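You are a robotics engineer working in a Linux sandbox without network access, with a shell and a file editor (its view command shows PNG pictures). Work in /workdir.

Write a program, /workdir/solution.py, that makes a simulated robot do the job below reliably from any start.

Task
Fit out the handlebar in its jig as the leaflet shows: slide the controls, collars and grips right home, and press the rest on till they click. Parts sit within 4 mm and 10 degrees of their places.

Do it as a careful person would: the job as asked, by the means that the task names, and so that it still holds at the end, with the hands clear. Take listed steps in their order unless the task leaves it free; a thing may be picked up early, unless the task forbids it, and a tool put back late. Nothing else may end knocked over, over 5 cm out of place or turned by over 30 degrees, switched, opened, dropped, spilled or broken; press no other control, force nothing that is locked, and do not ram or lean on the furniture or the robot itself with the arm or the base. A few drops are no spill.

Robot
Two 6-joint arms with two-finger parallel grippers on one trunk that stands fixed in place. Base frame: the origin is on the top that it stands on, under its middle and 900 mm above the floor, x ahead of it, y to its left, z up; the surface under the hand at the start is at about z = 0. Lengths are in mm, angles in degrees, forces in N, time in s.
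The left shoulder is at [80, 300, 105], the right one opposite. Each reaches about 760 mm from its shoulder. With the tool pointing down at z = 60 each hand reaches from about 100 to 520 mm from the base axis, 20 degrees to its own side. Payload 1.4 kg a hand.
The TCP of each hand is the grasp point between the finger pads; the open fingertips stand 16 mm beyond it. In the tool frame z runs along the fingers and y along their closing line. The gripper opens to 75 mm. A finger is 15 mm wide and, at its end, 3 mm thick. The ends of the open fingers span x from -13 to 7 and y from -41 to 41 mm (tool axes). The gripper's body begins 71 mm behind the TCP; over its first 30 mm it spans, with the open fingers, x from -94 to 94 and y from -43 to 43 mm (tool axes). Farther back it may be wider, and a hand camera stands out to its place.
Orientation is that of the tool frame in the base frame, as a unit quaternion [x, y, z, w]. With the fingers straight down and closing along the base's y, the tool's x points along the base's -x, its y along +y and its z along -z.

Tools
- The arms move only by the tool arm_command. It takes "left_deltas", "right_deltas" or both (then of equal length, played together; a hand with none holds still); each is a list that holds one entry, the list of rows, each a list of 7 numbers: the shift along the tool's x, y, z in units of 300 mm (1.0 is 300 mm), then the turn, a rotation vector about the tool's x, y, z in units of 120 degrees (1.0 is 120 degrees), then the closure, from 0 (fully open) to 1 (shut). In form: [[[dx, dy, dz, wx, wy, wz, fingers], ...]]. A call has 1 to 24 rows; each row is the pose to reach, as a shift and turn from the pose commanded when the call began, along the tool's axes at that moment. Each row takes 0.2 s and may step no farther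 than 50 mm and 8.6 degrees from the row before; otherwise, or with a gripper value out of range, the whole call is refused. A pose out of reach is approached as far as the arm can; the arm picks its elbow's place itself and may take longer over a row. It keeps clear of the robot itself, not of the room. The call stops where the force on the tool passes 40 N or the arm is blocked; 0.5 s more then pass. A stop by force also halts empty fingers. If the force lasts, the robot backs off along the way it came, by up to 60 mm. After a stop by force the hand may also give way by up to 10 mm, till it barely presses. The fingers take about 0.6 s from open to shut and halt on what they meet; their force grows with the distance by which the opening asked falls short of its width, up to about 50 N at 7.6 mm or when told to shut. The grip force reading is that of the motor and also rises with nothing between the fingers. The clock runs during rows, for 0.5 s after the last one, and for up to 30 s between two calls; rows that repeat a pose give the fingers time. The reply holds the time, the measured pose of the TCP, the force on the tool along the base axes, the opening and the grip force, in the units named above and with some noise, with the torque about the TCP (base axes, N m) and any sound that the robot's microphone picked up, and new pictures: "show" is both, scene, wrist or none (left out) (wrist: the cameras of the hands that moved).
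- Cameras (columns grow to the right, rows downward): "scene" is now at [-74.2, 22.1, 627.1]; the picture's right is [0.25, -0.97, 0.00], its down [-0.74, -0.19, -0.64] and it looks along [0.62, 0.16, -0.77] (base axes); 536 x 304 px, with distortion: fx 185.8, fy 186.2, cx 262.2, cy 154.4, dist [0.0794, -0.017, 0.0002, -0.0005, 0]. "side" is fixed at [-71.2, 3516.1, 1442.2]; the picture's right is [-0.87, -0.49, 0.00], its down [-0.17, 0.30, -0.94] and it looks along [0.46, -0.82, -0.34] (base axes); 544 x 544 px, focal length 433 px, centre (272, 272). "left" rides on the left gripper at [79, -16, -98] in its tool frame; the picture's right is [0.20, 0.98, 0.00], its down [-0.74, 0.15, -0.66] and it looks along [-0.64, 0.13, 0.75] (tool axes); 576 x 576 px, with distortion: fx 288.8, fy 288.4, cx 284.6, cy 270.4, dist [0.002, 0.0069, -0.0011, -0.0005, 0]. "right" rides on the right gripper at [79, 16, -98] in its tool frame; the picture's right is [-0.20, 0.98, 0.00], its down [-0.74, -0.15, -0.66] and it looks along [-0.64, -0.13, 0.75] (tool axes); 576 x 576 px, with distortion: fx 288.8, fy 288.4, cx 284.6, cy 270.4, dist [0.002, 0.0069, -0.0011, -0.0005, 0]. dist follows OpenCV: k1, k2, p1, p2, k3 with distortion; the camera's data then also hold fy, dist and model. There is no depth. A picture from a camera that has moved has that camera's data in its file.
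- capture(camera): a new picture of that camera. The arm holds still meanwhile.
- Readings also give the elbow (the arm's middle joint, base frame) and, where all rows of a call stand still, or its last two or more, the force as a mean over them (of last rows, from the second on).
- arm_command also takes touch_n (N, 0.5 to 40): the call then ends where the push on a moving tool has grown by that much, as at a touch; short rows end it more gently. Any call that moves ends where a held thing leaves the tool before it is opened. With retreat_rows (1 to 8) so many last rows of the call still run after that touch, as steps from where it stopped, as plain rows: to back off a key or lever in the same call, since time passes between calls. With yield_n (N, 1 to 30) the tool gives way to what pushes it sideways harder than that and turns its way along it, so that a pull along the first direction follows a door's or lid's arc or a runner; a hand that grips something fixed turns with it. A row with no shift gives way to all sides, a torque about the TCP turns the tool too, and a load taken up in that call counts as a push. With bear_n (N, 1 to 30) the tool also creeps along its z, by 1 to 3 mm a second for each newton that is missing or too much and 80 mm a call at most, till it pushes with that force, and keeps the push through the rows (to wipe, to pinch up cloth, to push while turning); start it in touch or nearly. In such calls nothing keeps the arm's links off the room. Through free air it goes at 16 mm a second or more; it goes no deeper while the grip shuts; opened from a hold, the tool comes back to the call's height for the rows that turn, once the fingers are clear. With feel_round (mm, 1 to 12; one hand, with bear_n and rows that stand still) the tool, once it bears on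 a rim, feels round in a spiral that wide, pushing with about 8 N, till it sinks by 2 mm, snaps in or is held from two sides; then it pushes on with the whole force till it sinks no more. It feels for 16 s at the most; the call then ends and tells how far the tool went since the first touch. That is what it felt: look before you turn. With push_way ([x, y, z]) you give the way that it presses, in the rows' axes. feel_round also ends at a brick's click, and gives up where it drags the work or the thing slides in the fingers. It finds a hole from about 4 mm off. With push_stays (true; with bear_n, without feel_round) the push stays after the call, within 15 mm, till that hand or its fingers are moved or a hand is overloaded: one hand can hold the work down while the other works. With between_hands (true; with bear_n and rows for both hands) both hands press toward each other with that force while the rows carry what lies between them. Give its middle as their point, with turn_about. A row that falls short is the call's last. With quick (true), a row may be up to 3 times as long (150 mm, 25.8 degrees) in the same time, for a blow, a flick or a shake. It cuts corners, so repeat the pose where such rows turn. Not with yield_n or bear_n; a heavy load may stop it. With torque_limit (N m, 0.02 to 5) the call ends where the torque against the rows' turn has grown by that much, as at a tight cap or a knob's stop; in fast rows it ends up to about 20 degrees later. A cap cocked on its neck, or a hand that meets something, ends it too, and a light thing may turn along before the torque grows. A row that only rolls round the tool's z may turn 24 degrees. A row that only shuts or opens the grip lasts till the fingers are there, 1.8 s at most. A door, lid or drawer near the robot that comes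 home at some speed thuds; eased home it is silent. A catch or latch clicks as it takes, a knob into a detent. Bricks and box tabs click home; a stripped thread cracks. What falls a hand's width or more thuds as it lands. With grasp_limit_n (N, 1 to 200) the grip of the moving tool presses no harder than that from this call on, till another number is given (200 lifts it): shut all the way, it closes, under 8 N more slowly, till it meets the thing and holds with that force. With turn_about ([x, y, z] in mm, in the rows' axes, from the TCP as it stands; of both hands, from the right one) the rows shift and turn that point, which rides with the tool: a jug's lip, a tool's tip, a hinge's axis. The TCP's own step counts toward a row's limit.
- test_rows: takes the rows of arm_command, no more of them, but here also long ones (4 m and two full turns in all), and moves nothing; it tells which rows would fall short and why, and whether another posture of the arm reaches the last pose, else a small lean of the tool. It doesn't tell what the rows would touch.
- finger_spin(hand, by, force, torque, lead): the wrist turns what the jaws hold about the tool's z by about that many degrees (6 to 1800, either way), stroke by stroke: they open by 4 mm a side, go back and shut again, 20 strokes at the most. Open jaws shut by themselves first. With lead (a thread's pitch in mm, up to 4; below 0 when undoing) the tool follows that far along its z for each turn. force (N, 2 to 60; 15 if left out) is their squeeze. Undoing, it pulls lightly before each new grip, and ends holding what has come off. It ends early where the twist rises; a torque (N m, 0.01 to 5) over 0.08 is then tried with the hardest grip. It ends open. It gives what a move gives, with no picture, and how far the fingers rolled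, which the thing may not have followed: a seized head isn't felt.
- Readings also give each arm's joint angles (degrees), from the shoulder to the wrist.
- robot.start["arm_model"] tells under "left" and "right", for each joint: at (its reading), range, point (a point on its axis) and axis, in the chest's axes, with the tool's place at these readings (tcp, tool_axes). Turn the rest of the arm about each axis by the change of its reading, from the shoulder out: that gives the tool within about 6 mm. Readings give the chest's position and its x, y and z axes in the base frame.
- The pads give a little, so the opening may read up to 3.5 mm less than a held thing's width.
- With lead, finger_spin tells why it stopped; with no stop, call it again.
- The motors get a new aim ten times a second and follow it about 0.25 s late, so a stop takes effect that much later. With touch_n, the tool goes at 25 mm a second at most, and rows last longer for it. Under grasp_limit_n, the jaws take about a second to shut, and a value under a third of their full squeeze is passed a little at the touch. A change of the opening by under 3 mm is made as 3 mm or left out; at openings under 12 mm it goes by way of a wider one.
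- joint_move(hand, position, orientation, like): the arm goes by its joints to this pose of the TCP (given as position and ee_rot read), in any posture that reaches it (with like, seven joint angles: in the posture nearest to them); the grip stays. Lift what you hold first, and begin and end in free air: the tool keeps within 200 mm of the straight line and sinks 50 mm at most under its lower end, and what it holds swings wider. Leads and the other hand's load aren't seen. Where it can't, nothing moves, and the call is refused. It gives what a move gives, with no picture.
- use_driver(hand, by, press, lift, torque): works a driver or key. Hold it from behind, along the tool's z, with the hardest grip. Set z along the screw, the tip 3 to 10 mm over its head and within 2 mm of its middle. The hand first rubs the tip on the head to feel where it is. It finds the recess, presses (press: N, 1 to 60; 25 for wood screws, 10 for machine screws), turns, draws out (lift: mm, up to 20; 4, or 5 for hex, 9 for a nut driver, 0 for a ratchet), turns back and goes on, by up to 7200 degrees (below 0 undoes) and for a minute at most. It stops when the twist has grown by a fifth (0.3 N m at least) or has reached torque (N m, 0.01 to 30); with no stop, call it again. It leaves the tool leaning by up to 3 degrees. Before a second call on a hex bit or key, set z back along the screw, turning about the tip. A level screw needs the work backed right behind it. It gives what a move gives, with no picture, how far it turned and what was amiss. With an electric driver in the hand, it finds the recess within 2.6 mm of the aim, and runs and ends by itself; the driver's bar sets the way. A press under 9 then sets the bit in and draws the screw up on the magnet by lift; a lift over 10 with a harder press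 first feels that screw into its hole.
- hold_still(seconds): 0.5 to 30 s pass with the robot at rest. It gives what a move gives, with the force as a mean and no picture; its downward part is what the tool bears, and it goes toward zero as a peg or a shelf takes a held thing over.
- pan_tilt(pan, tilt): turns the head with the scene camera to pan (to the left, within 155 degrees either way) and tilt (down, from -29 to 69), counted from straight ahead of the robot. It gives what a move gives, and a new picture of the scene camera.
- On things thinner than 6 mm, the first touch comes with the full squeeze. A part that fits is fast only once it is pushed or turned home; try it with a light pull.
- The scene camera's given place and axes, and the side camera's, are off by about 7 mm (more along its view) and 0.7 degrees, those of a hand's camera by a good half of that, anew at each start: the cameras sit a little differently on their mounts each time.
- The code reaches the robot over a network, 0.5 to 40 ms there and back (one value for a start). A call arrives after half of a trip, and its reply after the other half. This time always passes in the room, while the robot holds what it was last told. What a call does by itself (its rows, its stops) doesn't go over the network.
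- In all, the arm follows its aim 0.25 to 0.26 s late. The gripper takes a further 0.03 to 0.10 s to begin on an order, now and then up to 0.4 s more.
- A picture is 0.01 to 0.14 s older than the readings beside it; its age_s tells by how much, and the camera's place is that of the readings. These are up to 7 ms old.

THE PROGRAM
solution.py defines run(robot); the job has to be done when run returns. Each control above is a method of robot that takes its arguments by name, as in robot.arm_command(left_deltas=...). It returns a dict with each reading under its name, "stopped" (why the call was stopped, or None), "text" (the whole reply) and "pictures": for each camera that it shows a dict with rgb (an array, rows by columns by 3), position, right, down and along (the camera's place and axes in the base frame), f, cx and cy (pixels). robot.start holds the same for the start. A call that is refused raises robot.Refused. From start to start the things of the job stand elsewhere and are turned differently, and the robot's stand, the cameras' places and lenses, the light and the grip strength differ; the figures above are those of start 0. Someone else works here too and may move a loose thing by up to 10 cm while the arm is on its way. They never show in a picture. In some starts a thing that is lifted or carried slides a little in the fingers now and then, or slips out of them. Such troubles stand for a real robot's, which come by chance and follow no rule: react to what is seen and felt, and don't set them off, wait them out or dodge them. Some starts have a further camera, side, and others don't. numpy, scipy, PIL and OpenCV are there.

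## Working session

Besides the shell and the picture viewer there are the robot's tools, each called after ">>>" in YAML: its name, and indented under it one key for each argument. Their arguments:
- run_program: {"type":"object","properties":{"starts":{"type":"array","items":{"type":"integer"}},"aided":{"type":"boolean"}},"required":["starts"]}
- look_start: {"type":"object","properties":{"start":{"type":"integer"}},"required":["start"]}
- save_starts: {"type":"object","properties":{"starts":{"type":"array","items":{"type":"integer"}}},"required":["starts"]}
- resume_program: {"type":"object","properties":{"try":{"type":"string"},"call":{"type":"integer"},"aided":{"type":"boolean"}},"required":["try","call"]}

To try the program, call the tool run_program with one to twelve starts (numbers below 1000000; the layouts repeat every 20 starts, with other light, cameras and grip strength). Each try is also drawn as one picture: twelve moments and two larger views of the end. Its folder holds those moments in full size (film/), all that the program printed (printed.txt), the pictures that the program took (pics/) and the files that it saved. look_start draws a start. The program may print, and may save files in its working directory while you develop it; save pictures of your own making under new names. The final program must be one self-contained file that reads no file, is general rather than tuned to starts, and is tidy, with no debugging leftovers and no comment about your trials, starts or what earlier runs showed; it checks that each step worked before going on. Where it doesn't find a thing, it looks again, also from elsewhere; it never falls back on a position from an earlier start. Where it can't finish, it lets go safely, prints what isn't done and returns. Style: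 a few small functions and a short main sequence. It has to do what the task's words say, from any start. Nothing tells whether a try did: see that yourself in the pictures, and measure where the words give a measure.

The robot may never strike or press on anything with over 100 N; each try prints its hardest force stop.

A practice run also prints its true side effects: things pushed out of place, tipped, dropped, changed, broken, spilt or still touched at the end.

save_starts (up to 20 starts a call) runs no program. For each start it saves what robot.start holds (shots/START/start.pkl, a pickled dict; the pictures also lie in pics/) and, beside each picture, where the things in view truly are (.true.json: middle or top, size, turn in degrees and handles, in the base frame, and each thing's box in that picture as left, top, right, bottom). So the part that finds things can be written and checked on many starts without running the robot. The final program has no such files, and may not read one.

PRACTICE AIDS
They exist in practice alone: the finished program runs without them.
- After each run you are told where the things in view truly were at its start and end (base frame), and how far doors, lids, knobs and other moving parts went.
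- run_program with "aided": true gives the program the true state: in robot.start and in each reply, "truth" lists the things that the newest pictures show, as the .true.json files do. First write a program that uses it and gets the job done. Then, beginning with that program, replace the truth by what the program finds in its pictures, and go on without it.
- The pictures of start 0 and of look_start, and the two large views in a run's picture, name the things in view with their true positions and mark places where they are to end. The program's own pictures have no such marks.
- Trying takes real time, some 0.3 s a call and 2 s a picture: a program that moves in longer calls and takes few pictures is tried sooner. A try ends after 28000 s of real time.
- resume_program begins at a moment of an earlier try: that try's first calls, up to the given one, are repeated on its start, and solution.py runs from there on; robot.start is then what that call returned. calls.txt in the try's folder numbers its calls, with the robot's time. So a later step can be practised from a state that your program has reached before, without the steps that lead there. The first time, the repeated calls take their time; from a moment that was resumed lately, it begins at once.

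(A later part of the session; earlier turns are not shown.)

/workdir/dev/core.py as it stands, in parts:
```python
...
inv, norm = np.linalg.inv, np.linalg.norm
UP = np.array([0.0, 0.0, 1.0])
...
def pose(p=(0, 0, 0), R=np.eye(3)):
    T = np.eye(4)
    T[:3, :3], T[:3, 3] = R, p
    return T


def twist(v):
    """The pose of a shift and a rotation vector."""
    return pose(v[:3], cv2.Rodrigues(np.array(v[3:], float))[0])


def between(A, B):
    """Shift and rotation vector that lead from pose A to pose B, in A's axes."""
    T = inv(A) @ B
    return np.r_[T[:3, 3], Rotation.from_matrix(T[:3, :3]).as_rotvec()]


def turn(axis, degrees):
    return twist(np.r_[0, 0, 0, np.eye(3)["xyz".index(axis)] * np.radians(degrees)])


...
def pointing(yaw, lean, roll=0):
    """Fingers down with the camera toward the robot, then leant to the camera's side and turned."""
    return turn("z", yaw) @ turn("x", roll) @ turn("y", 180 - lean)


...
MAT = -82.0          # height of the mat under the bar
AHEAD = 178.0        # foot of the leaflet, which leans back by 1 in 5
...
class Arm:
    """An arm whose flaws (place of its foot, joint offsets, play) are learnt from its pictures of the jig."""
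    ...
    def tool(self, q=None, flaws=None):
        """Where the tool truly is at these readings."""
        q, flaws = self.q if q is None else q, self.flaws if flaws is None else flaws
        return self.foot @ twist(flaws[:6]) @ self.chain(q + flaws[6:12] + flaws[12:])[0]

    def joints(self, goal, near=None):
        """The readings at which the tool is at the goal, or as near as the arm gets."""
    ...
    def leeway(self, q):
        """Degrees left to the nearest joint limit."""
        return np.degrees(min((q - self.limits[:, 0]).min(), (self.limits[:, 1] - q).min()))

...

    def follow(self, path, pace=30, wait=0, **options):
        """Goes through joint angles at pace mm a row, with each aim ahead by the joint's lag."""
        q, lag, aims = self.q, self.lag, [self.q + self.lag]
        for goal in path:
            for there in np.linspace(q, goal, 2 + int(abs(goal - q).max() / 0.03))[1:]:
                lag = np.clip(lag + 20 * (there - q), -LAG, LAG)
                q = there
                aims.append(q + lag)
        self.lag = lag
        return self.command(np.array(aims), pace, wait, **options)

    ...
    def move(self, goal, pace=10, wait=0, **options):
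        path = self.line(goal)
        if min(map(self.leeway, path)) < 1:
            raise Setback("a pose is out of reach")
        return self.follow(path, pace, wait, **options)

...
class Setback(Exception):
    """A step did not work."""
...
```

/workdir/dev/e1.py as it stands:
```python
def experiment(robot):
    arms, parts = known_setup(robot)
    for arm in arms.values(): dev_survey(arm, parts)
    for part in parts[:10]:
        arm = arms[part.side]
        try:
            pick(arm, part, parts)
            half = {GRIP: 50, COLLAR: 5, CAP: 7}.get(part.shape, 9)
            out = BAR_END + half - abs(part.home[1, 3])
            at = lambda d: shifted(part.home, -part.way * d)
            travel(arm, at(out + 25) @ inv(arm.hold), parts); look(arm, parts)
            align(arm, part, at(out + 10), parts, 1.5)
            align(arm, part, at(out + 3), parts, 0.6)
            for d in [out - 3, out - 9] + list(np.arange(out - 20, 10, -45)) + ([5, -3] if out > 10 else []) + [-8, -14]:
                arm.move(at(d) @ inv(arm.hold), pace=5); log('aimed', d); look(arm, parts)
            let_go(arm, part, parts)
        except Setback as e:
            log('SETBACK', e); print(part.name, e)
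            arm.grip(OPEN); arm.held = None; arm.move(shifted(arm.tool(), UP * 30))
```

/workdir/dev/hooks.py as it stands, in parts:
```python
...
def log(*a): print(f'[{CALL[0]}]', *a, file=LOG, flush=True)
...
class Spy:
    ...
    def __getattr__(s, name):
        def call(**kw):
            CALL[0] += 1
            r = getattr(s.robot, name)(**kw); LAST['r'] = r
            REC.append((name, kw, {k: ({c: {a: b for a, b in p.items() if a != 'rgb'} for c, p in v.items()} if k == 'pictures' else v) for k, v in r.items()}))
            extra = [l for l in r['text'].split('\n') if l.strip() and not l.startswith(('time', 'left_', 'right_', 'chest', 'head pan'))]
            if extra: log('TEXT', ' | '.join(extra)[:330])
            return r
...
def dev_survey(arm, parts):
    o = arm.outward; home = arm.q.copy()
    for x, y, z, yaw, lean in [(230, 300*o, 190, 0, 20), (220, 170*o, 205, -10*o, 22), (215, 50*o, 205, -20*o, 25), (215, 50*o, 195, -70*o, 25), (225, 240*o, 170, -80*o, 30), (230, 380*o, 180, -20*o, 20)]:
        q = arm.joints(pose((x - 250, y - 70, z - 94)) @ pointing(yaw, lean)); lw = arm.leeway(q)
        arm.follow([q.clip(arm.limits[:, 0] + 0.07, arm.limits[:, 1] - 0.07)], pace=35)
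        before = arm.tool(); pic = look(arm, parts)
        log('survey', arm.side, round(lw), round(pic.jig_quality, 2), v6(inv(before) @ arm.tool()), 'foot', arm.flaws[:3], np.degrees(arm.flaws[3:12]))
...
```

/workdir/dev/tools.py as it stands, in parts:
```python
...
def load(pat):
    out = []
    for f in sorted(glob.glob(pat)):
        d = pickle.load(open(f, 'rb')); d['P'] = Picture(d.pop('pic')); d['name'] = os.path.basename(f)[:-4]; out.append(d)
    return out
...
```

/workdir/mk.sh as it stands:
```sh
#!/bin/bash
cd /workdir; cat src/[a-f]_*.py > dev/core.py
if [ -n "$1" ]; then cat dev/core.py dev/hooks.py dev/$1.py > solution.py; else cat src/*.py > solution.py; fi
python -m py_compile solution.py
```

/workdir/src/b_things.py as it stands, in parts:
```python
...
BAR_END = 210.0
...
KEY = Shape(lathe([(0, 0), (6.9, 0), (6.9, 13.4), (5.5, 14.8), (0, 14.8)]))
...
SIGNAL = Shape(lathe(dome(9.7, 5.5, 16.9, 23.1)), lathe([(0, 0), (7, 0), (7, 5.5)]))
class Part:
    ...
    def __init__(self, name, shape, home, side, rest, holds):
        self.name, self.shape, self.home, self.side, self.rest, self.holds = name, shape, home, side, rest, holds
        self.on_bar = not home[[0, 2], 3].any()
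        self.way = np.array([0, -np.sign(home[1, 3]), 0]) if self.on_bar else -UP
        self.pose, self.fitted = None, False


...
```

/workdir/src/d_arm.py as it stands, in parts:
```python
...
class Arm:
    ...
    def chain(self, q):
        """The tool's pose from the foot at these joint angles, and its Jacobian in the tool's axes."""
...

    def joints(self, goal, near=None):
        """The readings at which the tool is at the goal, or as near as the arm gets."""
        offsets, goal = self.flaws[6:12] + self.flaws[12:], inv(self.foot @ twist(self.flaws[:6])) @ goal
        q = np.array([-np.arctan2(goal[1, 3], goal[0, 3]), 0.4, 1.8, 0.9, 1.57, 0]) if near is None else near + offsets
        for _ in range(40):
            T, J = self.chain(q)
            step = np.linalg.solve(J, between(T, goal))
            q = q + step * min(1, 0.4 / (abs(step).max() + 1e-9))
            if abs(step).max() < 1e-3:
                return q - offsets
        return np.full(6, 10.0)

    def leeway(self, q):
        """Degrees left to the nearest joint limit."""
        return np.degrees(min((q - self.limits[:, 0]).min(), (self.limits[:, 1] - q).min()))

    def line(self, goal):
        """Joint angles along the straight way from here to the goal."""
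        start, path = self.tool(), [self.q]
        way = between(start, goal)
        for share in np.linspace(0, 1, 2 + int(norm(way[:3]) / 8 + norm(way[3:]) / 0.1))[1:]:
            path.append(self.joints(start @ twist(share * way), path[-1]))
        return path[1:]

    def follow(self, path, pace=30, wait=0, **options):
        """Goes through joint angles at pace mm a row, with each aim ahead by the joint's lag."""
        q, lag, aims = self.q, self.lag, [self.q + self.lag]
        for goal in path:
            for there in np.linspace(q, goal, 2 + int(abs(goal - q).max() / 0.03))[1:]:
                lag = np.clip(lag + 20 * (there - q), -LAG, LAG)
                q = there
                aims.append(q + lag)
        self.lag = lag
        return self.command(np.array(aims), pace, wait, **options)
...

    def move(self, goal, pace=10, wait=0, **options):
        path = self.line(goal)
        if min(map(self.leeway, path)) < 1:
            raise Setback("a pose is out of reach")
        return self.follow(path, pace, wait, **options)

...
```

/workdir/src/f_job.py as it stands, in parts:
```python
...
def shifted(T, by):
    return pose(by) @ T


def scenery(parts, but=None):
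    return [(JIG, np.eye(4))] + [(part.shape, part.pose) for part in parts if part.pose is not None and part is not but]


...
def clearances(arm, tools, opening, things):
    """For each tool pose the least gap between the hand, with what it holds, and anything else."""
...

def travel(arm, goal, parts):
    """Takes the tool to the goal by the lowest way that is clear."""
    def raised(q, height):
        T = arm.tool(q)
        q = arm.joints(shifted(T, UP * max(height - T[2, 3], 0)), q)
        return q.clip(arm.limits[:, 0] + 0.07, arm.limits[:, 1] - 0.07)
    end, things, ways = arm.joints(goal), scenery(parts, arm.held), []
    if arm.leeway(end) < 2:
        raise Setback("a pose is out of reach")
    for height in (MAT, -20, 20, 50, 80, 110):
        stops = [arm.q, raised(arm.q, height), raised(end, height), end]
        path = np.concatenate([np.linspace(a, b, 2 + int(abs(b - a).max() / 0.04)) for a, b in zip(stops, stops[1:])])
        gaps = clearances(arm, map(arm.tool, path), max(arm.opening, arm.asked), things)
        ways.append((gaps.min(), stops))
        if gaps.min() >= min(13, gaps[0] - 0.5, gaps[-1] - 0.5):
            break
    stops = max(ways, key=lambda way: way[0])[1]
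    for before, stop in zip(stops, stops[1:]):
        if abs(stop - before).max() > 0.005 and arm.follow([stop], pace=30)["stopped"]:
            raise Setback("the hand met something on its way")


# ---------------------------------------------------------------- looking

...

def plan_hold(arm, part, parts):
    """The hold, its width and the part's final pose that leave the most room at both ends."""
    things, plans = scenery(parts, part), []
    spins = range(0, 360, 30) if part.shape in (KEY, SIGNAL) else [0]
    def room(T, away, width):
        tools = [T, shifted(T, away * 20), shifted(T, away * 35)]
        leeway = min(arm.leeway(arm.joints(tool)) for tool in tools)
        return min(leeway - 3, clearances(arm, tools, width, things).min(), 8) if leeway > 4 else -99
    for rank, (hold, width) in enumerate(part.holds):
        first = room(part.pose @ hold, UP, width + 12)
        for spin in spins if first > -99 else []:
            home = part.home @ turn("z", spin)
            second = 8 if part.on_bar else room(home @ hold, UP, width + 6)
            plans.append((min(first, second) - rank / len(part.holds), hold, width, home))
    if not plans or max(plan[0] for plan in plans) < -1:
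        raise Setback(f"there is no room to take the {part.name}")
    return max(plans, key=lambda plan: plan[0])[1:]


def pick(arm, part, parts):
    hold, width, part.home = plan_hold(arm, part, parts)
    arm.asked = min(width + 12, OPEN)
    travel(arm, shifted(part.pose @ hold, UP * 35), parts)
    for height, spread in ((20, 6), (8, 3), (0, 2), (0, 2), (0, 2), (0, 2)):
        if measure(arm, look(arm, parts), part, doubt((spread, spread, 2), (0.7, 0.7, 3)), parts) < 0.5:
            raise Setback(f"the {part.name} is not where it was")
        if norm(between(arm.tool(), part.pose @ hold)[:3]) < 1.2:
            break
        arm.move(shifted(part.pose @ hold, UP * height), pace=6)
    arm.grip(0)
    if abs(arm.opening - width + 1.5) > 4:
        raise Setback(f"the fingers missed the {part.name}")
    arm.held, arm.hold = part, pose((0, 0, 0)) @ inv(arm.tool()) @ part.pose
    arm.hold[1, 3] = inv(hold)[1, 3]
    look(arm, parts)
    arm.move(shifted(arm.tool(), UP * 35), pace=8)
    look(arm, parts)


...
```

>>> run_program:
  starts: [0,2,5]
  aided: true

```text
start 0: the program ran to its end; ended at 43 s after 27 calls; force stops 0; side effects: none; picture: runs/007_start0/film.png
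truly, at the start (base frame, mm): brass bell middle [374.0, 212.0, 42.0], turned -90.0 degrees; hand brake lever middle [309.0, 340.0, 33.0], turned -90.0 degrees; light switch middle [381.0, 102.0, 35.0], turned -90.0 degrees; thumb throttle middle [310.0, -200.0, 33.0], turned -90.0 degrees; grip collar middle [240.0, 308.0, 28.0], turned 162.0 degrees; ribbed grip middle [382.0, 358.0, 28.0], turned 180.0 degrees; grip collar middle [240.0, -204.0, 28.0], turned -5.0 degrees; ribbed grip middle [382.0, -254.0, 28.0], turned -180.0 degrees; bar end cap middle [240.0, 356.0, 28.0], turned 174.0 degrees; bar end cap middle [240.0, -252.0, 28.0], turned 174.0 degrees; speed display middle [378.0, 158.0, 19.0], turned -90.0 degrees; display cover middle [308.0, -276.0, 21.0], turned -90.0 degrees; power key middle [360.0, -174.0, 20.0], turned -90.0 degrees; front lamp middle [379.0, 267.0, 32.0], turned -90.0 degrees; turn signal middle [336.0, -142.0, 24.0], turned -90.0 degrees; turn signal middle [388.0, -142.0, 24.0], turned -90.0 degrees
truly, at the end (base frame, mm): brass bell middle [374.0, 212.0, 42.0], turned -90.0 degrees; hand brake lever middle [309.0, 340.0, 33.0], turned -90.0 degrees; light switch middle [381.0, 102.0, 35.0], turned -90.0 degrees; thumb throttle middle [310.0, -200.0, 33.0], turned -90.0 degrees; grip collar middle [240.0, 308.0, 28.0], turned 179.0 degrees; ribbed grip middle [382.0, 358.0, 29.0], turned 180.0 degrees; grip collar middle [240.0, -204.0, 28.0], turned -1.0 degrees; ribbed grip middle [382.0, -254.0, 28.0], turned -180.0 degrees; bar end cap middle [240.0, 356.0, 28.0], turned 173.0 degrees; bar end cap middle [240.0, -252.0, 28.0], turned 163.0 degrees; speed display middle [378.0, 158.0, 19.0], turned -90.0 degrees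; display cover middle [308.0, -276.0, 21.0], turned -90.0 degrees; front lamp middle [378.0, 267.0, 32.0], turned -90.0 degrees; turn signal middle [336.0, -142.0, 24.0], turned -90.0 degrees; turn signal middle [388.0, -142.0, 24.0], turned -90.0 degrees; handlebar kit board middle [304.0, 52.0, 31.0], turned -90.0 degrees
light switch the hand met something on its way
on its way")
<run_path>.Setback: the hand met something on its way

During handling of the above exception, another exception occurred:

Traceback (most recent call last):
  File "solution.py", line 685, in run
    try: experiment(Spy(robot))
         ~~~~~~~~~~^^^^^^^^^^^^
  File "solution.py", line 706, in experiment
    arm.grip(OPEN); arm.held = None; arm.move(shifted(arm.tool(), UP * 30))
                                     ~~~~~~~~^^^^^^^^^^^^^^^^^^^^^^^^^^^^^^
  File "solution.py", line 458, in move
    raise Setback("a pose is out of reach")
<run_path>.Setback: a pose is out of reach

start 2: the program ran to its end; ended at 44 s after 27 calls; force stops 0; side effects: none; picture: runs/007_start2/film.png
truly, at the start (base frame, mm): brass bell middle [374.0, 212.0, 42.0], turned -90.0 degrees; hand brake lever middle [309.0, 340.0, 33.0], turned -90.0 degrees; light switch middle [381.0, 102.0, 35.0], turned -90.0 degrees; thumb throttle middle [310.0, -200.0, 33.0], turned -90.0 degrees; grip collar middle [240.0, 308.0, 28.0], turned 162.0 degrees; ribbed grip middle [382.0, 358.0, 28.0], turned 180.0 degrees; grip collar middle [240.0, -204.0, 28.0], turned -5.0 degrees; ribbed grip middle [382.0, -254.0, 28.0], turned -180.0 degrees; bar end cap middle [240.0, 356.0, 28.0], turned 174.0 degrees; bar end cap middle [240.0, -252.0, 28.0], turned 174.0 degrees; speed display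 middle [378.0, 158.0, 19.0], turned -90.0 degrees; display cover middle [308.0, -276.0, 21.0], turned -90.0 degrees; power key middle [360.0, -174.0, 20.0], turned -90.0 degrees; front lamp middle [379.0, 267.0, 32.0], turned -90.0 degrees; turn signal middle [336.0, -142.0, 24.0], turned -90.0 degrees; turn signal middle [388.0, -142.0, 24.0], turned -90.0 degrees
truly, at the end (base frame, mm): brass bell middle [374.0, 212.0, 42.0], turned -90.0 degrees; hand brake lever middle [309.0, 340.0, 33.0], turned -90.0 degrees; light switch middle [381.0, 102.0, 35.0], turned -90.0 degrees; grip collar middle [240.0, 308.0, 28.0], turned 0.0 degrees; ribbed grip middle [382.0, 358.0, 29.0], turned 0.0 degrees; grip collar middle [240.0, -204.0, 28.0], turned -180.0 degrees; bar end cap middle [240.0, 356.0, 28.0], turned 3.0 degrees; speed display middle [378.0, 158.0, 19.0], turned -90.0 degrees; front lamp middle [378.0, 267.0, 32.0], turned -90.0 degrees; turn signal middle [336.0, -142.0, 24.0], turned -90.0 degrees; handlebar kit board middle [304.0, 52.0, 31.0], turned -90.0 degrees; bare handlebar middle [265.0, 70.0, 68.0], turned -90.0 degrees; pack charger start button middle [577.0, 183.0, 62.0], slid to -0.0 (shut 0.0, open 3.0); handlebar leaflet middle [469.0, 336.0, 149.0], turned -91.0 degrees; pack charger mode dial middle [588.0, 253.0, 74.0], turned to 0.0 degrees (shut 0.0, open 120.0); programmer pin clamp middle [711.0, 6.0, 132.0], turned to 100.0 degrees (shut 0.0, open 100.0)
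truly, parts that move: pack charger start button slides from 0 (shut) to 3 (open) mm: -0 at the start, -0 to -0 on the way, -0 at the end; pack charger mode dial turns from 0 (shut) to 120 (open) degrees: 0 at the start, 0 to 0 on the way, 0 at the end; programmer pin clamp turns from 0 (shut) to 100 (open) degrees: 100 at the start, 100 to 100 on the way, 100 at the end
light switch the hand met something on its way
on its way")
<run_path>.Setback: the hand met something on its way

During handling of the above exception, another exception occurred:

Traceback (most recent call last):
  File "solution.py", line 685, in run
    try: experiment(Spy(robot))
         ~~~~~~~~~~^^^^^^^^^^^^
  File "solution.py", line 706, in experiment
    arm.grip(OPEN); arm.held = None; arm.move(shifted(arm.tool(), UP * 30))
                                     ~~~~~~~~^^^^^^^^^^^^^^^^^^^^^^^^^^^^^^
  File "solution.py", line 458, in move
    raise Setback("a pose is out of reach")
<run_path>.Setback: a pose is out of reach

start 5: the program ran to its end; ended at 45 s after 27 calls; force stops 0; side effects: handlebar set leaflet is still touched; picture: runs/007_start5/film.png
truly, at the start (base frame, mm): brass bell middle [374.0, 212.0, 42.0], turned -90.0 degrees; hand brake lever middle [309.0, 340.0, 33.0], turned -90.0 degrees; light switch middle [381.0, 102.0, 35.0], turned -90.0 degrees; thumb throttle middle [310.0, -200.0, 33.0], turned -90.0 degrees; grip collar middle [240.0, 308.0, 28.0], turned 162.0 degrees; ribbed grip middle [382.0, 358.0, 28.0], turned 180.0 degrees; grip collar middle [240.0, -204.0, 28.0], turned -5.0 degrees; ribbed grip middle [382.0, -254.0, 28.0], turned -180.0 degrees; bar end cap middle [240.0, 356.0, 28.0], turned 174.0 degrees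; bar end cap middle [240.0, -252.0, 28.0], turned 174.0 degrees; speed display middle [378.0, 158.0, 19.0], turned -90.0 degrees; display cover middle [308.0, -276.0, 21.0], turned -90.0 degrees; power key middle [360.0, -174.0, 20.0], turned -90.0 degrees; front lamp middle [379.0, 267.0, 32.0], turned -90.0 degrees; turn signal middle [336.0, -142.0, 24.0], turned -90.0 degrees; turn signal middle [388.0, -142.0, 24.0], turned -90.0 degrees
truly, at the end (base frame, mm): brass bell middle [374.0, 212.0, 42.0], turned -90.0 degrees; hand brake lever middle [309.0, 340.0, 33.0], turned -90.0 degrees; light switch middle [381.0, 102.0, 35.0], turned -90.0 degrees; grip collar middle [240.0, 308.0, 28.0], turned 0.0 degrees; ribbed grip middle [382.0, 358.0, 29.0], turned 0.0 degrees; grip collar middle [240.0, -204.0, 28.0], turned -180.0 degrees; ribbed grip middle [382.0, -254.0, 29.0], turned -180.0 degrees; bar end cap middle [240.0, 356.0, 28.0], turned 6.0 degrees; speed display middle [378.0, 158.0, 19.0], turned -90.0 degrees; display cover middle [308.0, -276.0, 21.0], turned -90.0 degrees; front lamp middle [378.0, 267.0, 32.0], turned -90.0 degrees; handlebar kit board middle [304.0, 52.0, 31.0], turned -90.0 degrees; bare handlebar middle [265.0, 70.0, 68.0], turned -90.0 degrees; pack charger start button middle [577.0, 183.0, 62.0], slid to -0.0 (shut 0.0, open 3.0); handlebar leaflet middle [461.0, 351.0, 151.0], turned -90.0 degrees; pack charger mode dial middle [588.0, 253.0, 74.0], turned to 0.0 degrees (shut 0.0, open 120.0)
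truly, parts that move: pack charger start button slides from 0 (shut) to 3 (open) mm: -0 at the start, -0 to -0 on the way, -0 at the end; pack charger mode dial turns from 0 (shut) to 120 (open) degrees: 0 at the start, 0 to 0 on the way, 0 at the end
light switch the hand met something on its way
on its way")
<run_path>.Setback: the hand met something on its way

During handling of the above exception, another exception occurred:

Traceback (most recent call last):
  File "solution.py", line 685, in run
    try: experiment(Spy(robot))
         ~~~~~~~~~~^^^^^^^^^^^^
  File "solution.py", line 706, in experiment
    arm.grip(OPEN); arm.held = None; arm.move(shifted(arm.tool(), UP * 30))
                                     ~~~~~~~~^^^^^^^^^^^^^^^^^^^^^^^^^^^^^^
  File "solution.py", line 458, in move
    raise Setback("a pose is out of reach")
<run_path>.Setback: a pose is out of reach
```

```bash
cd /workdir; for s in 0 2 5; do grep -v '^ ' runs/007_start$s/log.txt | cut -c1-330 | head -20; done; grep -l leaflet shots/*/pics/*.true.json | head -3;  python - <<'E'
import json,glob
for f in sorted(glob.glob('shots/*/pics/*.true.json')):
    for t in json.load(open(f))['things']:
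        if 'leaflet' in t['name']: print(f,t)
E
```

```text
[0] mount [ 86.6 -15.2 -98.8 -34.2 -28.   74.6]
[0] mount [ 75.4  15.  -95.9 -29.5 -36.2  96.7]
[1] TEXT left joints allow a turn about the tool's z of: [130.0, -140.0]
[2] TEXT left joints allow a turn about the tool's z of: [130.0, -140.0]
[2] survey left 10 0.75 [-1.   3.4  6.1  4.   2.   5.1] foot [ 7.4 22.5  0.3] [-0.3  0.1 -4.3  0.7  0.6  0.4  0.4 -1.9 -0.3]
[3] TEXT left joints allow a turn about the tool's z of: [170.0, -80.0]
[4] TEXT left joints allow a turn about the tool's z of: [170.0, -80.0]
[4] survey left 9 0.77 [-11.6   1.    1.1  -3.4  -1.3  -2.5] foot [4.3 7.  2.8] [-0.8 -1.1 -1.   0.2  2.1  0.4  0.2 -1.4 -3.1]
[5] TEXT left joints allow a turn about the tool's z of: [170.0, -70.0]
[6] TEXT left joints allow a turn about the tool's z of: [170.0, -70.0]
[6] survey left 14 0.7 [-4.5  1.7  1.6 -0.7 -0.4 -0.5] foot [4.5 4.1 3.5] [-0.8 -1.4 -0.1  0.2  2.1  0.7 -0.  -1.6 -3.8]
[7] TEXT left joints allow a turn about the tool's z of: [110.0, -130.0]
[8] TEXT left joints allow a turn about the tool's z of: [110.0, -130.0]
[8] survey left 22 0.79 [-1.7  0.1  1.2  0.  -0.2  1.6] foot [4.9 3.7 2.9] [-0.8 -1.6  0.   0.3  2.2  0.6  0.1 -1.3 -3.7]
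[9] TEXT left joints allow a turn about the tool's z of: [50.0, -180.0]
[10] TEXT left joints allow a turn about the tool's z of: [50.0, -180.0]
[10] survey left 7 0.66 [-2.4 -3.5  0.9  1.  -1.   2.9] foot [4.3 3.1 2.8] [-0.7 -1.5  0.2  0.4  2.   0.6  0.3 -1.4 -3.9]
[11] TEXT left joints allow a turn about the tool's z of: [80.0, -180.0]
[12] TEXT left joints allow a turn about the tool's z of: [80.0, -180.0]
[12] survey left 9 0.81 [ 0.5  0.5  0.  -0.5  0.7 -0.1] foot [4.3 2.9 2. ] [-0.8 -1.2  0.   0.4  1.7  0.4  0.5 -1.1 -3.8]
[0] mount [  76.4  -17.4 -100.5  -34.3  -27.9   74.8]
[0] mount [ 80.6  17.4 -94.9 -29.4 -36.4  96.9]
[1] TEXT left joints allow a turn about the tool's z of: [130.0, -130.0]
[2] TEXT left joints allow a turn about the tool's z of: [130.0, -130.0]
[2] survey left 10 0.9 [-1.5 -0.4 -2.5  1.  -1.9  0.5] foot [-2.3  3.7 -1.8] [-0.1 -0.1 -0.6  0.1 -0.7 -0.5 -0.7 -0.6  0.1]
[3] TEXT left joints allow a turn about the tool's z of: [170.0, -90.0]
[4] TEXT left joints allow a turn about the tool's z of: [170.0, -90.0]
[4] survey left 8 0.76 [-0.2 -2.   0.4 -1.2 -0.5 -1.5] foot [-6.3  2.9 -1.4] [-0.1 -0.3 -0.7  0.1  0.2 -0.8 -1.2 -0.3  0.2]
[5] TEXT left joints allow a turn about the tool's z of: [170.0, -80.0]
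[6] TEXT left joints allow a turn about the tool's z of: [170.0, -80.0]
[6] survey left 12 0.75 [-2.6 -0.   1.4 -1.  -0.8 -0.6] foot [-6.7  2.1 -1.4] [-0.3 -0.6 -0.5  0.1  0.7 -0.8 -1.3 -0.2  0.1]
[7] TEXT left joints allow a turn about the tool's z of: [110.0, -140.0]
[8] TEXT left joints allow a turn about the tool's z of: [110.0, -140.0]
[8] survey left 20 0.77 [-1.6 -0.2  0.4  0.2 -0.5  1.7] foot [-7.   2.  -1.5] [-0.3 -0.7 -0.5  0.2  0.7 -0.8 -1.4 -0.   0.1]
[9] TEXT left joints allow a turn about the tool's z of: [40.0, -170.0]
[10] TEXT left joints allow a turn about the tool's z of: [40.0, -170.0]
[10] survey left 5 0.81 [-2.7 -1.9 -0.7  0.7 -1.2  2.7] foot [-7.2  2.1 -1.6] [-0.1 -0.7 -0.4  0.2  0.6 -0.9 -1.3 -0.1  0.1]
[11] TEXT left joints allow a turn about the tool's z of: [70.0, -180.0]
[12] TEXT left joints allow a turn about the tool's z of: [70.0, -180.0]
[12] survey left 8 0.87 [-0.1 -0.1  0.3 -0.1 -0.1 -0.7] foot [-6.8  1.6 -1.6] [-0.2 -0.8 -0.3  0.2  0.7 -0.8 -1.3 -0.2 -0. ]
[0] mount [ 75.6 -14.7 -93.7 -34.1 -28.   74.8]
[0] mount [  79.3   16.  -103.2  -29.4  -36.3   97. ]
[1] TEXT left joints allow a turn about the tool's z of: [130.0, -130.0]
[2] TEXT left joints allow a turn about the tool's z of: [130.0, -130.0]
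[2] survey left 10 0.72 [-3.4  8.9  8.1  3.5  1.3  4.8] foot [ 8.2 26.6 -2.2] [-0.3  0.1 -4.   0.6  0.5  0.5  0.1 -1.8 -0.3]
[3] TEXT left joints allow a turn about the tool's z of: [170.0, -80.0]
[4] TEXT left joints allow a turn about the tool's z of: [170.0, -80.0]
[4] survey left 8 0.7 [-13.   -5.1  -3.4  -4.3  -2.9  -2.7] foot [-1.3  7.5  2.9] [-1.4 -1.5 -1.6  0.3  3.1  0.  -0.8  0.5 -2.2]
[5] TEXT left joints allow a turn about the tool's z of: [170.0, -70.0]
[6] TEXT left joints allow a turn about the tool's z of: [170.0, -70.0]
[6] survey left 13 0.75 [-6.5  0.1  0.6 -0.3 -0.5 -0.7] foot [-1.1  2.7  3.4] [-1.5 -2.  -0.2  0.4  3.2  0.4 -1.   0.3 -3.2]
[7] TEXT left joints allow a turn about the tool's z of: [110.0, -140.0]
[8] TEXT left joints allow a turn about the tool's z of: [110.0, -140.0]
[8] survey left 21 0.75 [-0.3 -0.   0.4 -0.1  0.2  0.8] foot [-0.7  2.3  2.2] [-1.5 -2.1 -0.1  0.6  3.3  0.  -0.6  0.7 -3.1]
[9] TEXT left joints allow a turn about the tool's z of: [50.0, -170.0]
[10] TEXT left joints allow a turn about the tool's z of: [50.0, -170.0]
[10] survey left 7 0.68 [-2.5 -2.7  2.3  0.4 -0.4  2.9] foot [-1.2 -0.1  2.7] [-1.2 -1.8  0.6  1.   2.4  0.5 -0.8  0.8 -3.3]
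[11] TEXT left joints allow a turn about the tool's z of: [80.0, -180.0]
[12] TEXT left joints allow a turn about the tool's z of: [80.0, -180.0]
[12] survey left 9 0.73 [-2.3 -2.7  0.4  0.2  0.   0.5] foot [ 1.  -0.7  1.4] [-1.3 -1.8  0.3  1.1  2.2  0.4 -0.4  0.9 -3.2]
```

View /workdir/runs/007_start5/film.png

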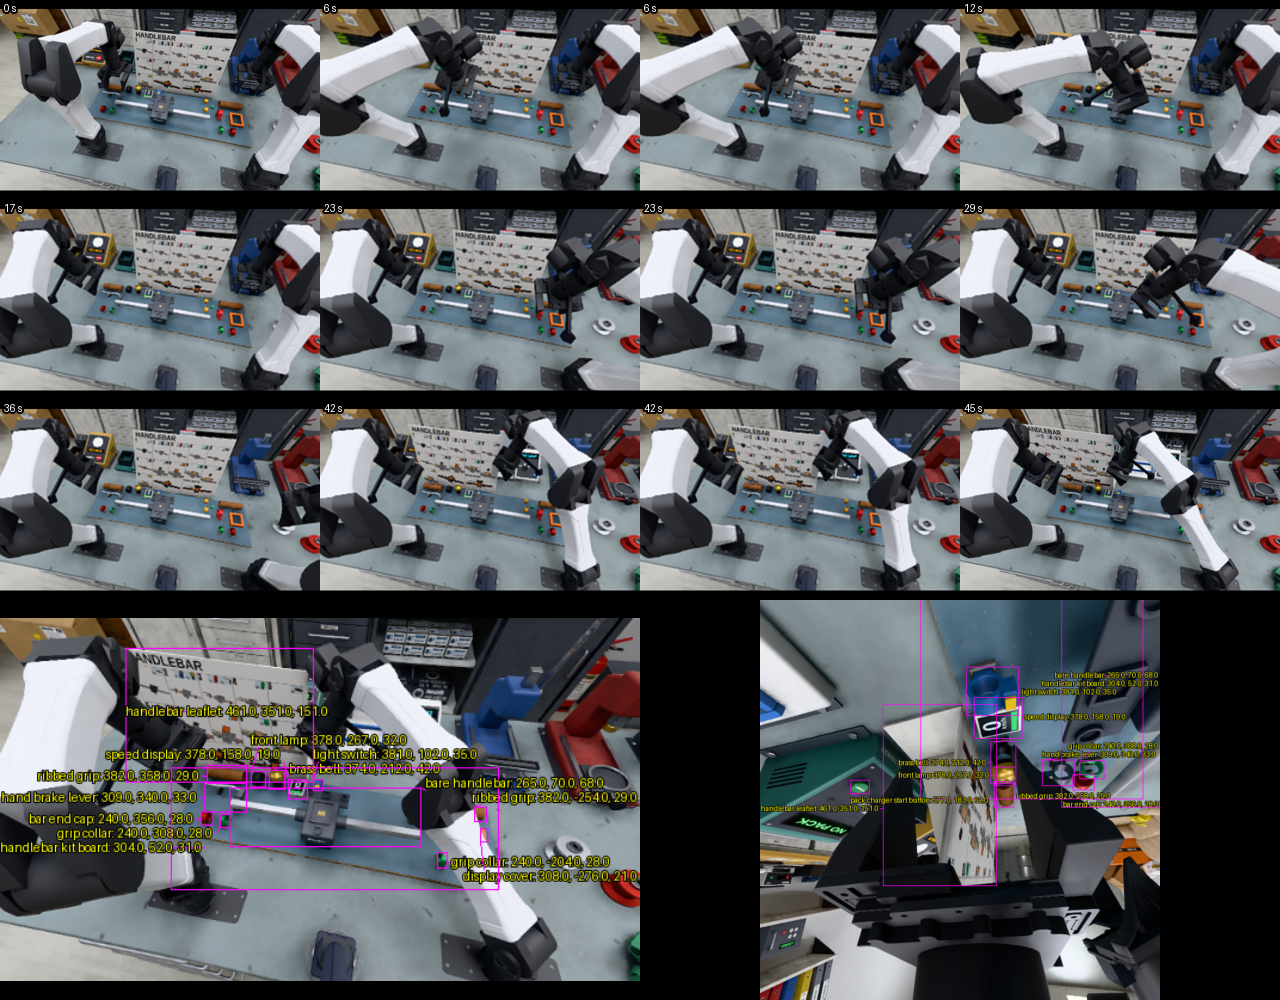

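```bash
cd /workdir; python - <<'E'
s=open('src/f_job.py').read()
a=s.index('def travel('); b=s.index('# ---------------------------------------------------------------- looking')
s=s[:a]+'''def travel(arm, goal, parts):
    """Takes the tool to the goal by the first way that is clear: direct, or up, over and down."""
    end, things, ways = arm.joints(goal), scenery(parts, arm.held), []
    if arm.leeway(end) < 2:
        raise Setback("a pose is out of reach")
    start, goal = arm.tool()[:3, 3], goal[:3, 3]
    for height, ahead in [(h, x) for h in (MAT, -20, 20, 50, 80, 110) for x in (AHEAD, 60)]:
        first, last = (np.array([min(x, ahead), y, max(z, height)]) for x, y, z in (start, goal))
        legs = [arm.glide(arm.q, arm.q, start, first), arm.glide(arm.q, end, first, last), arm.glide(end, end, last, goal)]
        gaps = clearances(arm, map(arm.tool, np.concatenate(legs)), max(arm.opening, arm.asked), things)
        wanted = min(13, gaps[0] - 0.5, gaps[-1] - 0.5)
        ways.append((gaps.min() - wanted, legs))
        if gaps.min() >= wanted:
            break
    shortfall, legs = max(ways, key=lambda way: way[0])
    if shortfall < -abs(wanted) / 2:
        raise Setback("there is no clear way for the hand")
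    for leg in legs:
        if abs(leg[-1] - leg[0]).max() > 0.005 and arm.follow(leg, pace=30)["stopped"]:
            raise Setback("the hand met something on its way")


'''+s[b:]
open('src/f_job.py','w').write(s)
s=open('src/d_arm.py').read()
s=s.replace('''    def follow(self, path''','''    def glide(self, first, last, start, goal):
        """Joint angles from start to goal (points), turned as from first to last; the wrist yields at its limits."""
        path = []
        for share in np.linspace(0, 1, 2 + int(norm(goal - start) / 15 + abs(last - first).max() / 0.15)):
            q = first + share * (last - first)
            q = self.joints(pose(start + share * (goal - start), self.tool(q)[:3, :3]), q)
            path.append(q.clip(self.limits[:, 0] + 0.035, self.limits[:, 1] - 0.035))
        return path

    def follow(self, path''')
open('src/d_arm.py','w').write(s)
s=open('dev/hooks.py').read()
s=s.replace("'chest', 'head pan'))]","'chest', 'head pan', 'left joints', 'right joints'))]")
s=s.replace("(230, 380*o, 180, -20*o, 20)]","(230, 330*o, 180, -20*o, 20)]")
open('dev/hooks.py','w').write(s)
s=open('dev/e1.py').read()
s=s.replace("arm.move(shifted(arm.tool(), UP * 30))","arm.follow(arm.glide(arm.q, arm.q, arm.tool()[:3, 3], arm.tool()[:3, 3] + UP * 40))")
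open('dev/e1.py','w').write(s)
E
cat > dev/sim.py <<'E'
# offline kinematic stand-in: perfect arm, no pictures; checks planning only.  usage: sim.py exp
import pickle,time,sys,os
os.chdir('/tmp')
exec(open('/workdir/dev/core.py').read()); exec(open('/workdir/dev/hooks.py').read()); exec(open(f'/workdir/dev/{sys.argv[1]}.py').read())
class R: start=pickle.load(open('/workdir/shots/%s/start.pkl'%(sys.argv[2] if len(sys.argv)>2 else 0),'rb')); Refused=Exception
def follow(s,path,pace=30,wait=0,**o):
    if len(path): s.q=np.array(path[-1])
    s.opening=s.asked; LAST['r']={}
    if pace==30 and len(path): print('   leg',s.side,s.tool()[:3,3],round(s.leeway(s.q)))
    return dict(stopped=None,text='')
Arm.follow=follow
class Pc: jig_quality=1; held_quality=1
def look(arm,parts):
    if arm.held: arm.held.pose=arm.tool()@arm.hold
    return Pc
def measure(*a): return 1
_pick=pick
def pick(arm,part,parts):
    print(part.name); w=plan_hold(arm,part,parts)[1]
    def grip(o,**k): arm.asked=o; arm.opening=o if o else w-1.5
    arm.grip=grip; _pick(arm,part,parts)
dev_survey=lambda arm,parts: arm.follow([arm.joints(pose((-20,330*arm.outward-70,86))@pointing(-20*arm.outward,20))])
experiment(R)
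E
./mk.sh e1; time python dev/sim.py e1
```

```text
   leg left [-20. 260.  86.] 10
   leg right [ -20. -400.   86.] 10
light switch
   leg right [132.3  25.8  20. ] 7
   leg right [132.3  25.8 -12.3] 20
   leg right [-184.2 -205.7   43.9] 2
   leg right [  -3.7 -250.2   80. ] 8
   leg right [  -3.7 -250.2    8.7] 24
bell
   leg left [128.  145.6  13.6] 18
   leg left [128.  145.6  80. ] 3
   leg left [ 24.3 249.9  81. ] 2
   leg left [ -0.  247.6  34.6] 6
throttle
   leg right [  60.  -279.4   50. ] 14
   leg right [  60.  -279.4  -20. ] 30
   leg right [ -10.  -253.4    1. ] 29
brake lever
   leg left [ 69.4 233.6  47.8] 2
   leg left [ 53.1 228.8 -14.4] 7
brake lever a pose is out of reach
   leg left [ 53.1 228.8  25.6] 3
right collar
   leg right [-10.  -90.7  50. ] 43
   leg right [ -10.  -283.5   50. ] 12
   leg right [ -10.  -283.5  -20.3] 28
   leg right [ -10.  -283.5   20. ] 18
   leg right [  -0.  -106.5  153.7] 9
left collar
   leg left [-10.  247.5 -20.3] 6
   leg left [  0.  249.5  10.7] 6
right grip
   leg right [   0.  -116.5   50. ] 33
   leg right [ 132.  -328.9   50. ] 8
   leg right [ 132.  -328.9  -22.5] 24
right grip a pose is out of reach
   leg right [ 132.  -328.9   17.5] 15
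left grip
   leg left [132.  292.9  20. ] 7
   leg left [132.  292.9 -22.5] 13
   leg left [139.1 294.6  49.8] 2
   leg left [ 15.  295.9  49.5] 2
   leg left [ -0.  289.9   8.2] 5
right end cap
   leg right [  60.  -328.9   17.5] 16
   leg right [ -10.  -330.5  -20.3] 20
   leg right [ -10.  -330.5   20. ] 10
   leg right [  -0.  -218.5   42.7] 24
left end cap
   leg left [-10.  289.2  20. ] 8
   leg left [-10.  289.2 -18.6] 14
   leg left [  0.  245.2  12.4] 13
real	0m5.451s
user	0m5.763s
sys	0m0.100s
```

```bash
cd /workdir; python - <<'E'
s=open('src/d_arm.py').read()
a=s.index('    def joints('); b=s.index('    def follow(')
s=s[:a]+'''    def joints(self, goal, near=None):
        """The readings at which the tool is at the goal; at a joint's limit it gives up its turn first."""
        offsets, goal = self.flaws[6:12] + self.flaws[12:], inv(self.foot @ twist(self.flaws[:6])) @ goal
        q = np.array([-np.arctan2(goal[1, 3], goal[0, 3]), 0.4, 1.8, 0.9, 1.57, 0]) if near is None else near
        weight, (low, high) = np.repeat([1, 20], 3), self.limits.T + [[0.02], [-0.02]]
        for _ in range(30):
            T, J = self.chain(q + offsets)
            J, miss = J * weight[:, None], between(T, goal) * weight
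            step = np.linalg.solve(J.T @ J + np.eye(6), J.T @ miss)
            J[:, ((q <= low) & (step < 0)) | ((q >= high) & (step > 0))] = 0
            step = np.linalg.solve(J.T @ J + np.eye(6), J.T @ miss)
            q = np.clip(q + step * min(1, 0.4 / (abs(step).max() + 1e-9)), low, high)
            if abs(step).max() < 1e-3:
                break
        return q

    def leeway(self, goal):
        """Degrees left to the nearest joint limit with the tool at the goal; below 0 if it is out of reach."""
        q = self.joints(goal)
        miss = between(self.tool(q), goal)
        return np.degrees(min((q - self.limits[:, 0]).min(), (self.limits[:, 1] - q).min()) - norm(miss[3:])) - norm(miss[:3])

    def line(self, first, last):
        """Joint angles from first to last that take the tool along a straight line and turn it evenly."""
        start, goal = self.tool(first), self.tool(last)
        way, path = between(start, goal), []
        for share in np.linspace(0, 1, 2 + int(norm(way[:3]) / 12 + abs(last - first).max() / 0.15)):
            q = first + share * (last - first)
            T = start @ twist(share * way)
            path.append(self.joints(T if norm(way[3:]) < 0.3 else pose(T[:3, 3], self.tool(q)[:3, :3]), q))
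        return path

'''+s[b:]
a=s.index('    def move('); b=s.index('    def grip(')
s=s[:a]+'''    def move(self, goal, pace=10, wait=0, **options):
        return self.follow(self.line(self.q, self.joints(goal, self.q)), pace, wait, **options)

'''+s[b:]
open('src/d_arm.py','w').write(s)

s=open('src/f_job.py').read()
a=s.index('def travel('); b=s.index('# ---------------------------------------------------------------- looking')
s=s[:a]+'''def travel(arm, goal, parts):
    """Takes the tool to the goal by the first way that is clear: direct, or up, over and down."""
    def over(q, height, ahead):
        T = arm.tool(q)
        return arm.joints(pose((min(T[0, 3], ahead), T[1, 3], max(T[2, 3], height)), T[:3, :3]), q)
    end, things, ways = arm.joints(goal), scenery(parts, arm.held), []
    for height, ahead in [(h, x) for h in (MAT, -20, 20, 50, 80, 110) for x in (AHEAD, 70)]:
        stops = [arm.q, over(arm.q, height, ahead), over(end, height, ahead), end]
        legs = [arm.line(first, last) for first, last in zip(stops, stops[1:])]
        gaps = clearances(arm, map(arm.tool, np.concatenate(legs)), max(arm.opening, arm.asked), things)
        wanted = min(13, gaps[0] - 0.5, gaps[-1] - 0.5)
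        ways.append((gaps.min() - wanted, legs))
        if gaps.min() >= wanted:
            break
    shortfall, legs = max(ways, key=lambda way: way[0])
    if shortfall < -abs(wanted) / 2:
        raise Setback("there is no clear way for the hand")
    for leg in legs:
        if abs(leg[-1] - leg[0]).max() > 0.005 and arm.follow(leg, pace=30)["stopped"]:
            raise Setback("the hand met something on its way")


'''+s[b:]
a=s.index('def plan_hold('); b=s.index('def pick(')
s=s[:a]+'''def plan_hold(arm, part, parts):
    """The hold, its width and the part's final pose that leave the most room at both ends."""
    def room(T, away, opening):
        tools = [T, shifted(T, away)]
        leeway = min(map(arm.leeway, tools)) - 3
        return min(leeway, clearances(arm, tools, opening, things).min()) if leeway > 0 else -99
    things, plans = scenery(parts, part), []
    for rank, (hold, width) in enumerate(part.holds):
        first = min(room(part.pose @ hold, UP * 30, width + 12), 7)
        for spin in range(0, 360, 30) if part.shape in (KEY, SIGNAL) and first > 0 else [0]:
            home = part.home @ turn("z", spin)
            second = min(room(home @ hold, -part.way * (part.entry + 15), width + 4), 5)
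            if first > 0 and second > 0:
                plans.append((np.log(first * second) - rank / len(part.holds) / 2, hold, width, home))
    if not plans:
        raise Setback(f"there is no room to take the {part.name}")
    return max(plans, key=lambda plan: plan[0])[1:]


'''+s[b:]
s=s.replace("UP * 35), parts)","UP * 30), parts)").replace("UP * 35), pace=8)","UP * 30), pace=8)").replace("((20, 6), (8, 3)","((15, 6), (6, 3)")
open('src/f_job.py','w').write(s)
s=open('src/b_things.py').read()
s=s.replace("self.on_bar = not home[[0, 2], 3].any()","self.on_bar = norm(home[[0, 2], 3]) < 1")
s=s.replace("        self.pose, self.fitted = None, False","""        self.entry = BAR_END - abs(home[1, 3]) - shape.skin[:, 1].min() if self.on_bar else 4.5
        self.pose, self.fitted = None, False""")
open('src/b_things.py','w').write(s)
s=open('dev/hooks.py').read()
s=s.replace("q = arm.joints(pose((x - 250, y - 70, z - 94)) @ pointing(yaw, lean)); lw = arm.leeway(q)","T = pose((x - 250, y - 70, z - 94)) @ pointing(yaw, lean); lw = arm.leeway(T)")
s=s.replace("arm.follow([q.clip(arm.limits[:, 0] + 0.07, arm.limits[:, 1] - 0.07)], pace=35)","arm.follow(arm.line(arm.q, arm.joints(T)), pace=35)")
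open('dev/hooks.py','w').write(s)
s=open('dev/e1.py').read()
s=s.replace("arm.follow(arm.glide(arm.q, arm.q, arm.tool()[:3, 3], arm.tool()[:3, 3] + UP * 40))","arm.move(shifted(arm.tool(), UP * 40))")
s=s.replace("out = BAR_END + half - abs(part.home[1, 3])","out = part.entry").replace("out + 25","out + 15").replace("out + 10","out + 8")
open('dev/e1.py','w').write(s)
s=open('dev/sim.py').read()
s=s.replace("round(s.leeway(s.q))","round(s.leeway(s.tool()))").replace("w=plan_hold(arm,part,parts)[1]","h,w,_=plan_hold(arm,part,parts); print('   lean',round(np.degrees(np.arccos(-h[2,2]))))")
open('dev/sim.py','w').write(s)
E
./mk.sh e1; time python dev/sim.py e1 | tr -s ' ' | tr '\n' ' ' | sed 's/leg \(left\|right\)//g'
```

```text
  [-20. 260. 86.] 10   [ -20. -400. 86.] 10 light switch  lean 20   [132.3 27.1 -16.8] 8   [135.6 30.9 71.5] 10   [ -3.7 -238.9 80. ] 8   [ -3.7 -238.9 9.2] 24 bell  lean 15   [128. 145.6 8.6] 19   [128. 145.6 80. ] 3   [ 0.1 247.1 79.8] 1   [ -0. 247.2 34.6] 6 throttle  lean 38   [ 60. -279.4 50. ] 14   [ 60. -279.4 -25. ] 31   [ -10. -243.4 1. ] 31 brake lever  lean 30   [ 53.1 226.5 20. ] 10   [ 53.1 226.5 -17.8] 17   [ 53.1 226.5 50. ] 3   [ 13.1 238.4 49.9] 1   [ 13.1 238.5 8.2] 9 right collar  lean 30   [-10. -90.7 50. ] 43   [ -10. -283.5 50. ] 12   [ -10. -283.5 -25.3] 29   [ -0. -239.5 10.7] 28 left collar  lean 20   [-10. 244.9 50. ] 1   [-10. 244.9 -24.3] 18   [ -0. 236.9 11.7] 11 right grip  lean 20   [ 132. -328.9 20. ] 15   [ 132. -328.9 -27.5] 25   [ -0. -279.9 8.2] 22 left grip  lean 20   [132. 292.9 20. ] 7   [132. 292.9 -27.5] 13   [ -0. 279.9 8.2] 8 right end cap  lean 30   [ -10. -330.5 20. ] 10   [ -10. -330.5 -25.3] 21   [ -0. -240.5 10.7] 28 left end cap  lean 10   [-10. 289.2 20. ] 8   [-10. 289.2 -23.6] 14   [ -0. 235.2 12.4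] 13 
real	0m5.736s
user	0m6.086s
sys	0m0.060s
```

>>> run_program:
  starts: [0,2]
  aided: true

```text
start 0: the program ran to its end; ended at 647 s after 484 calls; force stops 0; side effects: none; picture: runs/008_start0/film.png
truly, at the start (base frame, mm): brass bell middle [374.0, 212.0, 42.0], turned -90.0 degrees; hand brake lever middle [309.0, 340.0, 33.0], turned -90.0 degrees; light switch middle [381.0, 102.0, 35.0], turned -90.0 degrees; thumb throttle middle [310.0, -200.0, 33.0], turned -90.0 degrees; grip collar middle [240.0, 308.0, 28.0], turned 162.0 degrees; ribbed grip middle [382.0, 358.0, 28.0], turned 180.0 degrees; grip collar middle [240.0, -204.0, 28.0], turned -5.0 degrees; ribbed grip middle [382.0, -254.0, 28.0], turned -180.0 degrees; bar end cap middle [240.0, 356.0, 28.0], turned 174.0 degrees; bar end cap middle [240.0, -252.0, 28.0], turned 174.0 degrees; speed display middle [378.0, 158.0, 19.0], turned -90.0 degrees; display cover middle [308.0, -276.0, 21.0], turned -90.0 degrees; power key middle [360.0, -174.0, 20.0], turned -90.0 degrees; front lamp middle [379.0, 267.0, 32.0], turned -90.0 degrees; turn signal middle [336.0, -142.0, 24.0], turned -90.0 degrees; turn signal middle [388.0, -142.0, 24.0], turned -90.0 degrees
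truly, at the end (base frame, mm): brass bell middle [237.0, 148.0, 98.0], turned -92.0 degrees; hand brake lever middle [261.0, 213.0, 86.0], turned -92.0 degrees; light switch middle [232.0, 18.0, 90.0], turned -92.0 degrees; thumb throttle middle [214.0, -6.0, 21.0], turned -8.0 degrees; grip collar middle [242.0, 181.0, 93.0], turned -1.0 degrees; ribbed grip middle [380.0, 365.0, 28.0], turned 178.0 degrees; grip collar middle [220.0, -191.0, 28.0], turned -2.0 degrees; ribbed grip middle [361.0, -245.0, 28.0], turned -2.0 degrees; bar end cap middle [260.0, 320.0, 24.0], turned 64.0 degrees; bar end cap middle [244.0, -133.0, 28.0], turned -176.0 degrees; speed display middle [370.0, 167.0, 19.0], turned -92.0 degrees; display cover middle [286.0, -265.0, 21.0], turned -92.0 degrees; power key middle [341.0, -165.0, 20.0], turned -92.0 degrees; front lamp middle [374.0, 276.0, 32.0], turned -92.0 degrees; turn signal middle [318.0, -132.0, 24.0], turned -92.0 degrees; turn signal middle [370.0, -133.0, 24.0], turned -92.0 degrees
right collar the right collar is not where it was
right grip the fingers missed the right grip
left grip the fingers missed the left grip

start 2: the program ran to its end; ended at 513 s after 383 calls; force stops 2, the hardest at 50 N; side effects: none; picture: runs/008_start2/film.png
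truly, at the start (base frame, mm): brass bell middle [374.0, 212.0, 42.0], turned -90.0 degrees; hand brake lever middle [309.0, 340.0, 33.0], turned -90.0 degrees; light switch middle [381.0, 102.0, 35.0], turned -90.0 degrees; thumb throttle middle [310.0, -200.0, 33.0], turned -90.0 degrees; grip collar middle [240.0, 308.0, 28.0], turned 162.0 degrees; ribbed grip middle [382.0, 358.0, 28.0], turned 180.0 degrees; grip collar middle [240.0, -204.0, 28.0], turned -5.0 degrees; ribbed grip middle [382.0, -254.0, 28.0], turned -180.0 degrees; bar end cap middle [240.0, 356.0, 28.0], turned 174.0 degrees; bar end cap middle [240.0, -252.0, 28.0], turned 174.0 degrees; speed display middle [378.0, 158.0, 19.0], turned -90.0 degrees; display cover middle [308.0, -276.0, 21.0], turned -90.0 degrees; power key middle [360.0, -174.0, 20.0], turned -90.0 degrees; front lamp middle [379.0, 267.0, 32.0], turned -90.0 degrees; turn signal middle [336.0, -142.0, 24.0], turned -90.0 degrees; turn signal middle [388.0, -142.0, 24.0], turned -90.0 degrees
truly, at the end (base frame, mm): brass bell middle [234.0, 143.0, 98.0], turned -92.0 degrees; hand brake lever middle [305.0, 344.0, 35.0], turned -91.0 degrees; light switch middle [228.0, 12.0, 90.0], turned -93.0 degrees; thumb throttle middle [238.0, -17.0, 21.0], turned -10.0 degrees; grip collar middle [239.0, 168.0, 93.0], turned -2.0 degrees; ribbed grip middle [379.0, 360.0, 28.0], turned 178.0 degrees; grip collar middle [214.0, -196.0, 28.0], turned -2.0 degrees; ribbed grip middle [354.0, -250.0, 28.0], turned -2.0 degrees; bar end cap middle [249.0, 302.0, 25.0], turned 74.0 degrees; bar end cap middle [213.0, -244.0, 28.0], turned 178.0 degrees; speed display middle [367.0, 161.0, 19.0], turned -92.0 degrees; display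 cover middle [279.0, -270.0, 21.0], turned -92.0 degrees; power key middle [335.0, -170.0, 20.0], turned -92.0 degrees; front lamp middle [371.0, 269.0, 32.0], turned -92.0 degrees; turn signal middle [313.0, -138.0, 24.0], turned -92.0 degrees; turn signal middle [364.0, -140.0, 24.0], turned -92.0 degrees
brake lever the brake lever is not where it was
right collar the right collar is not where it was
right grip the fingers missed the right grip
left grip the fingers missed the left grip
right end cap the right end cap is not where it was
```

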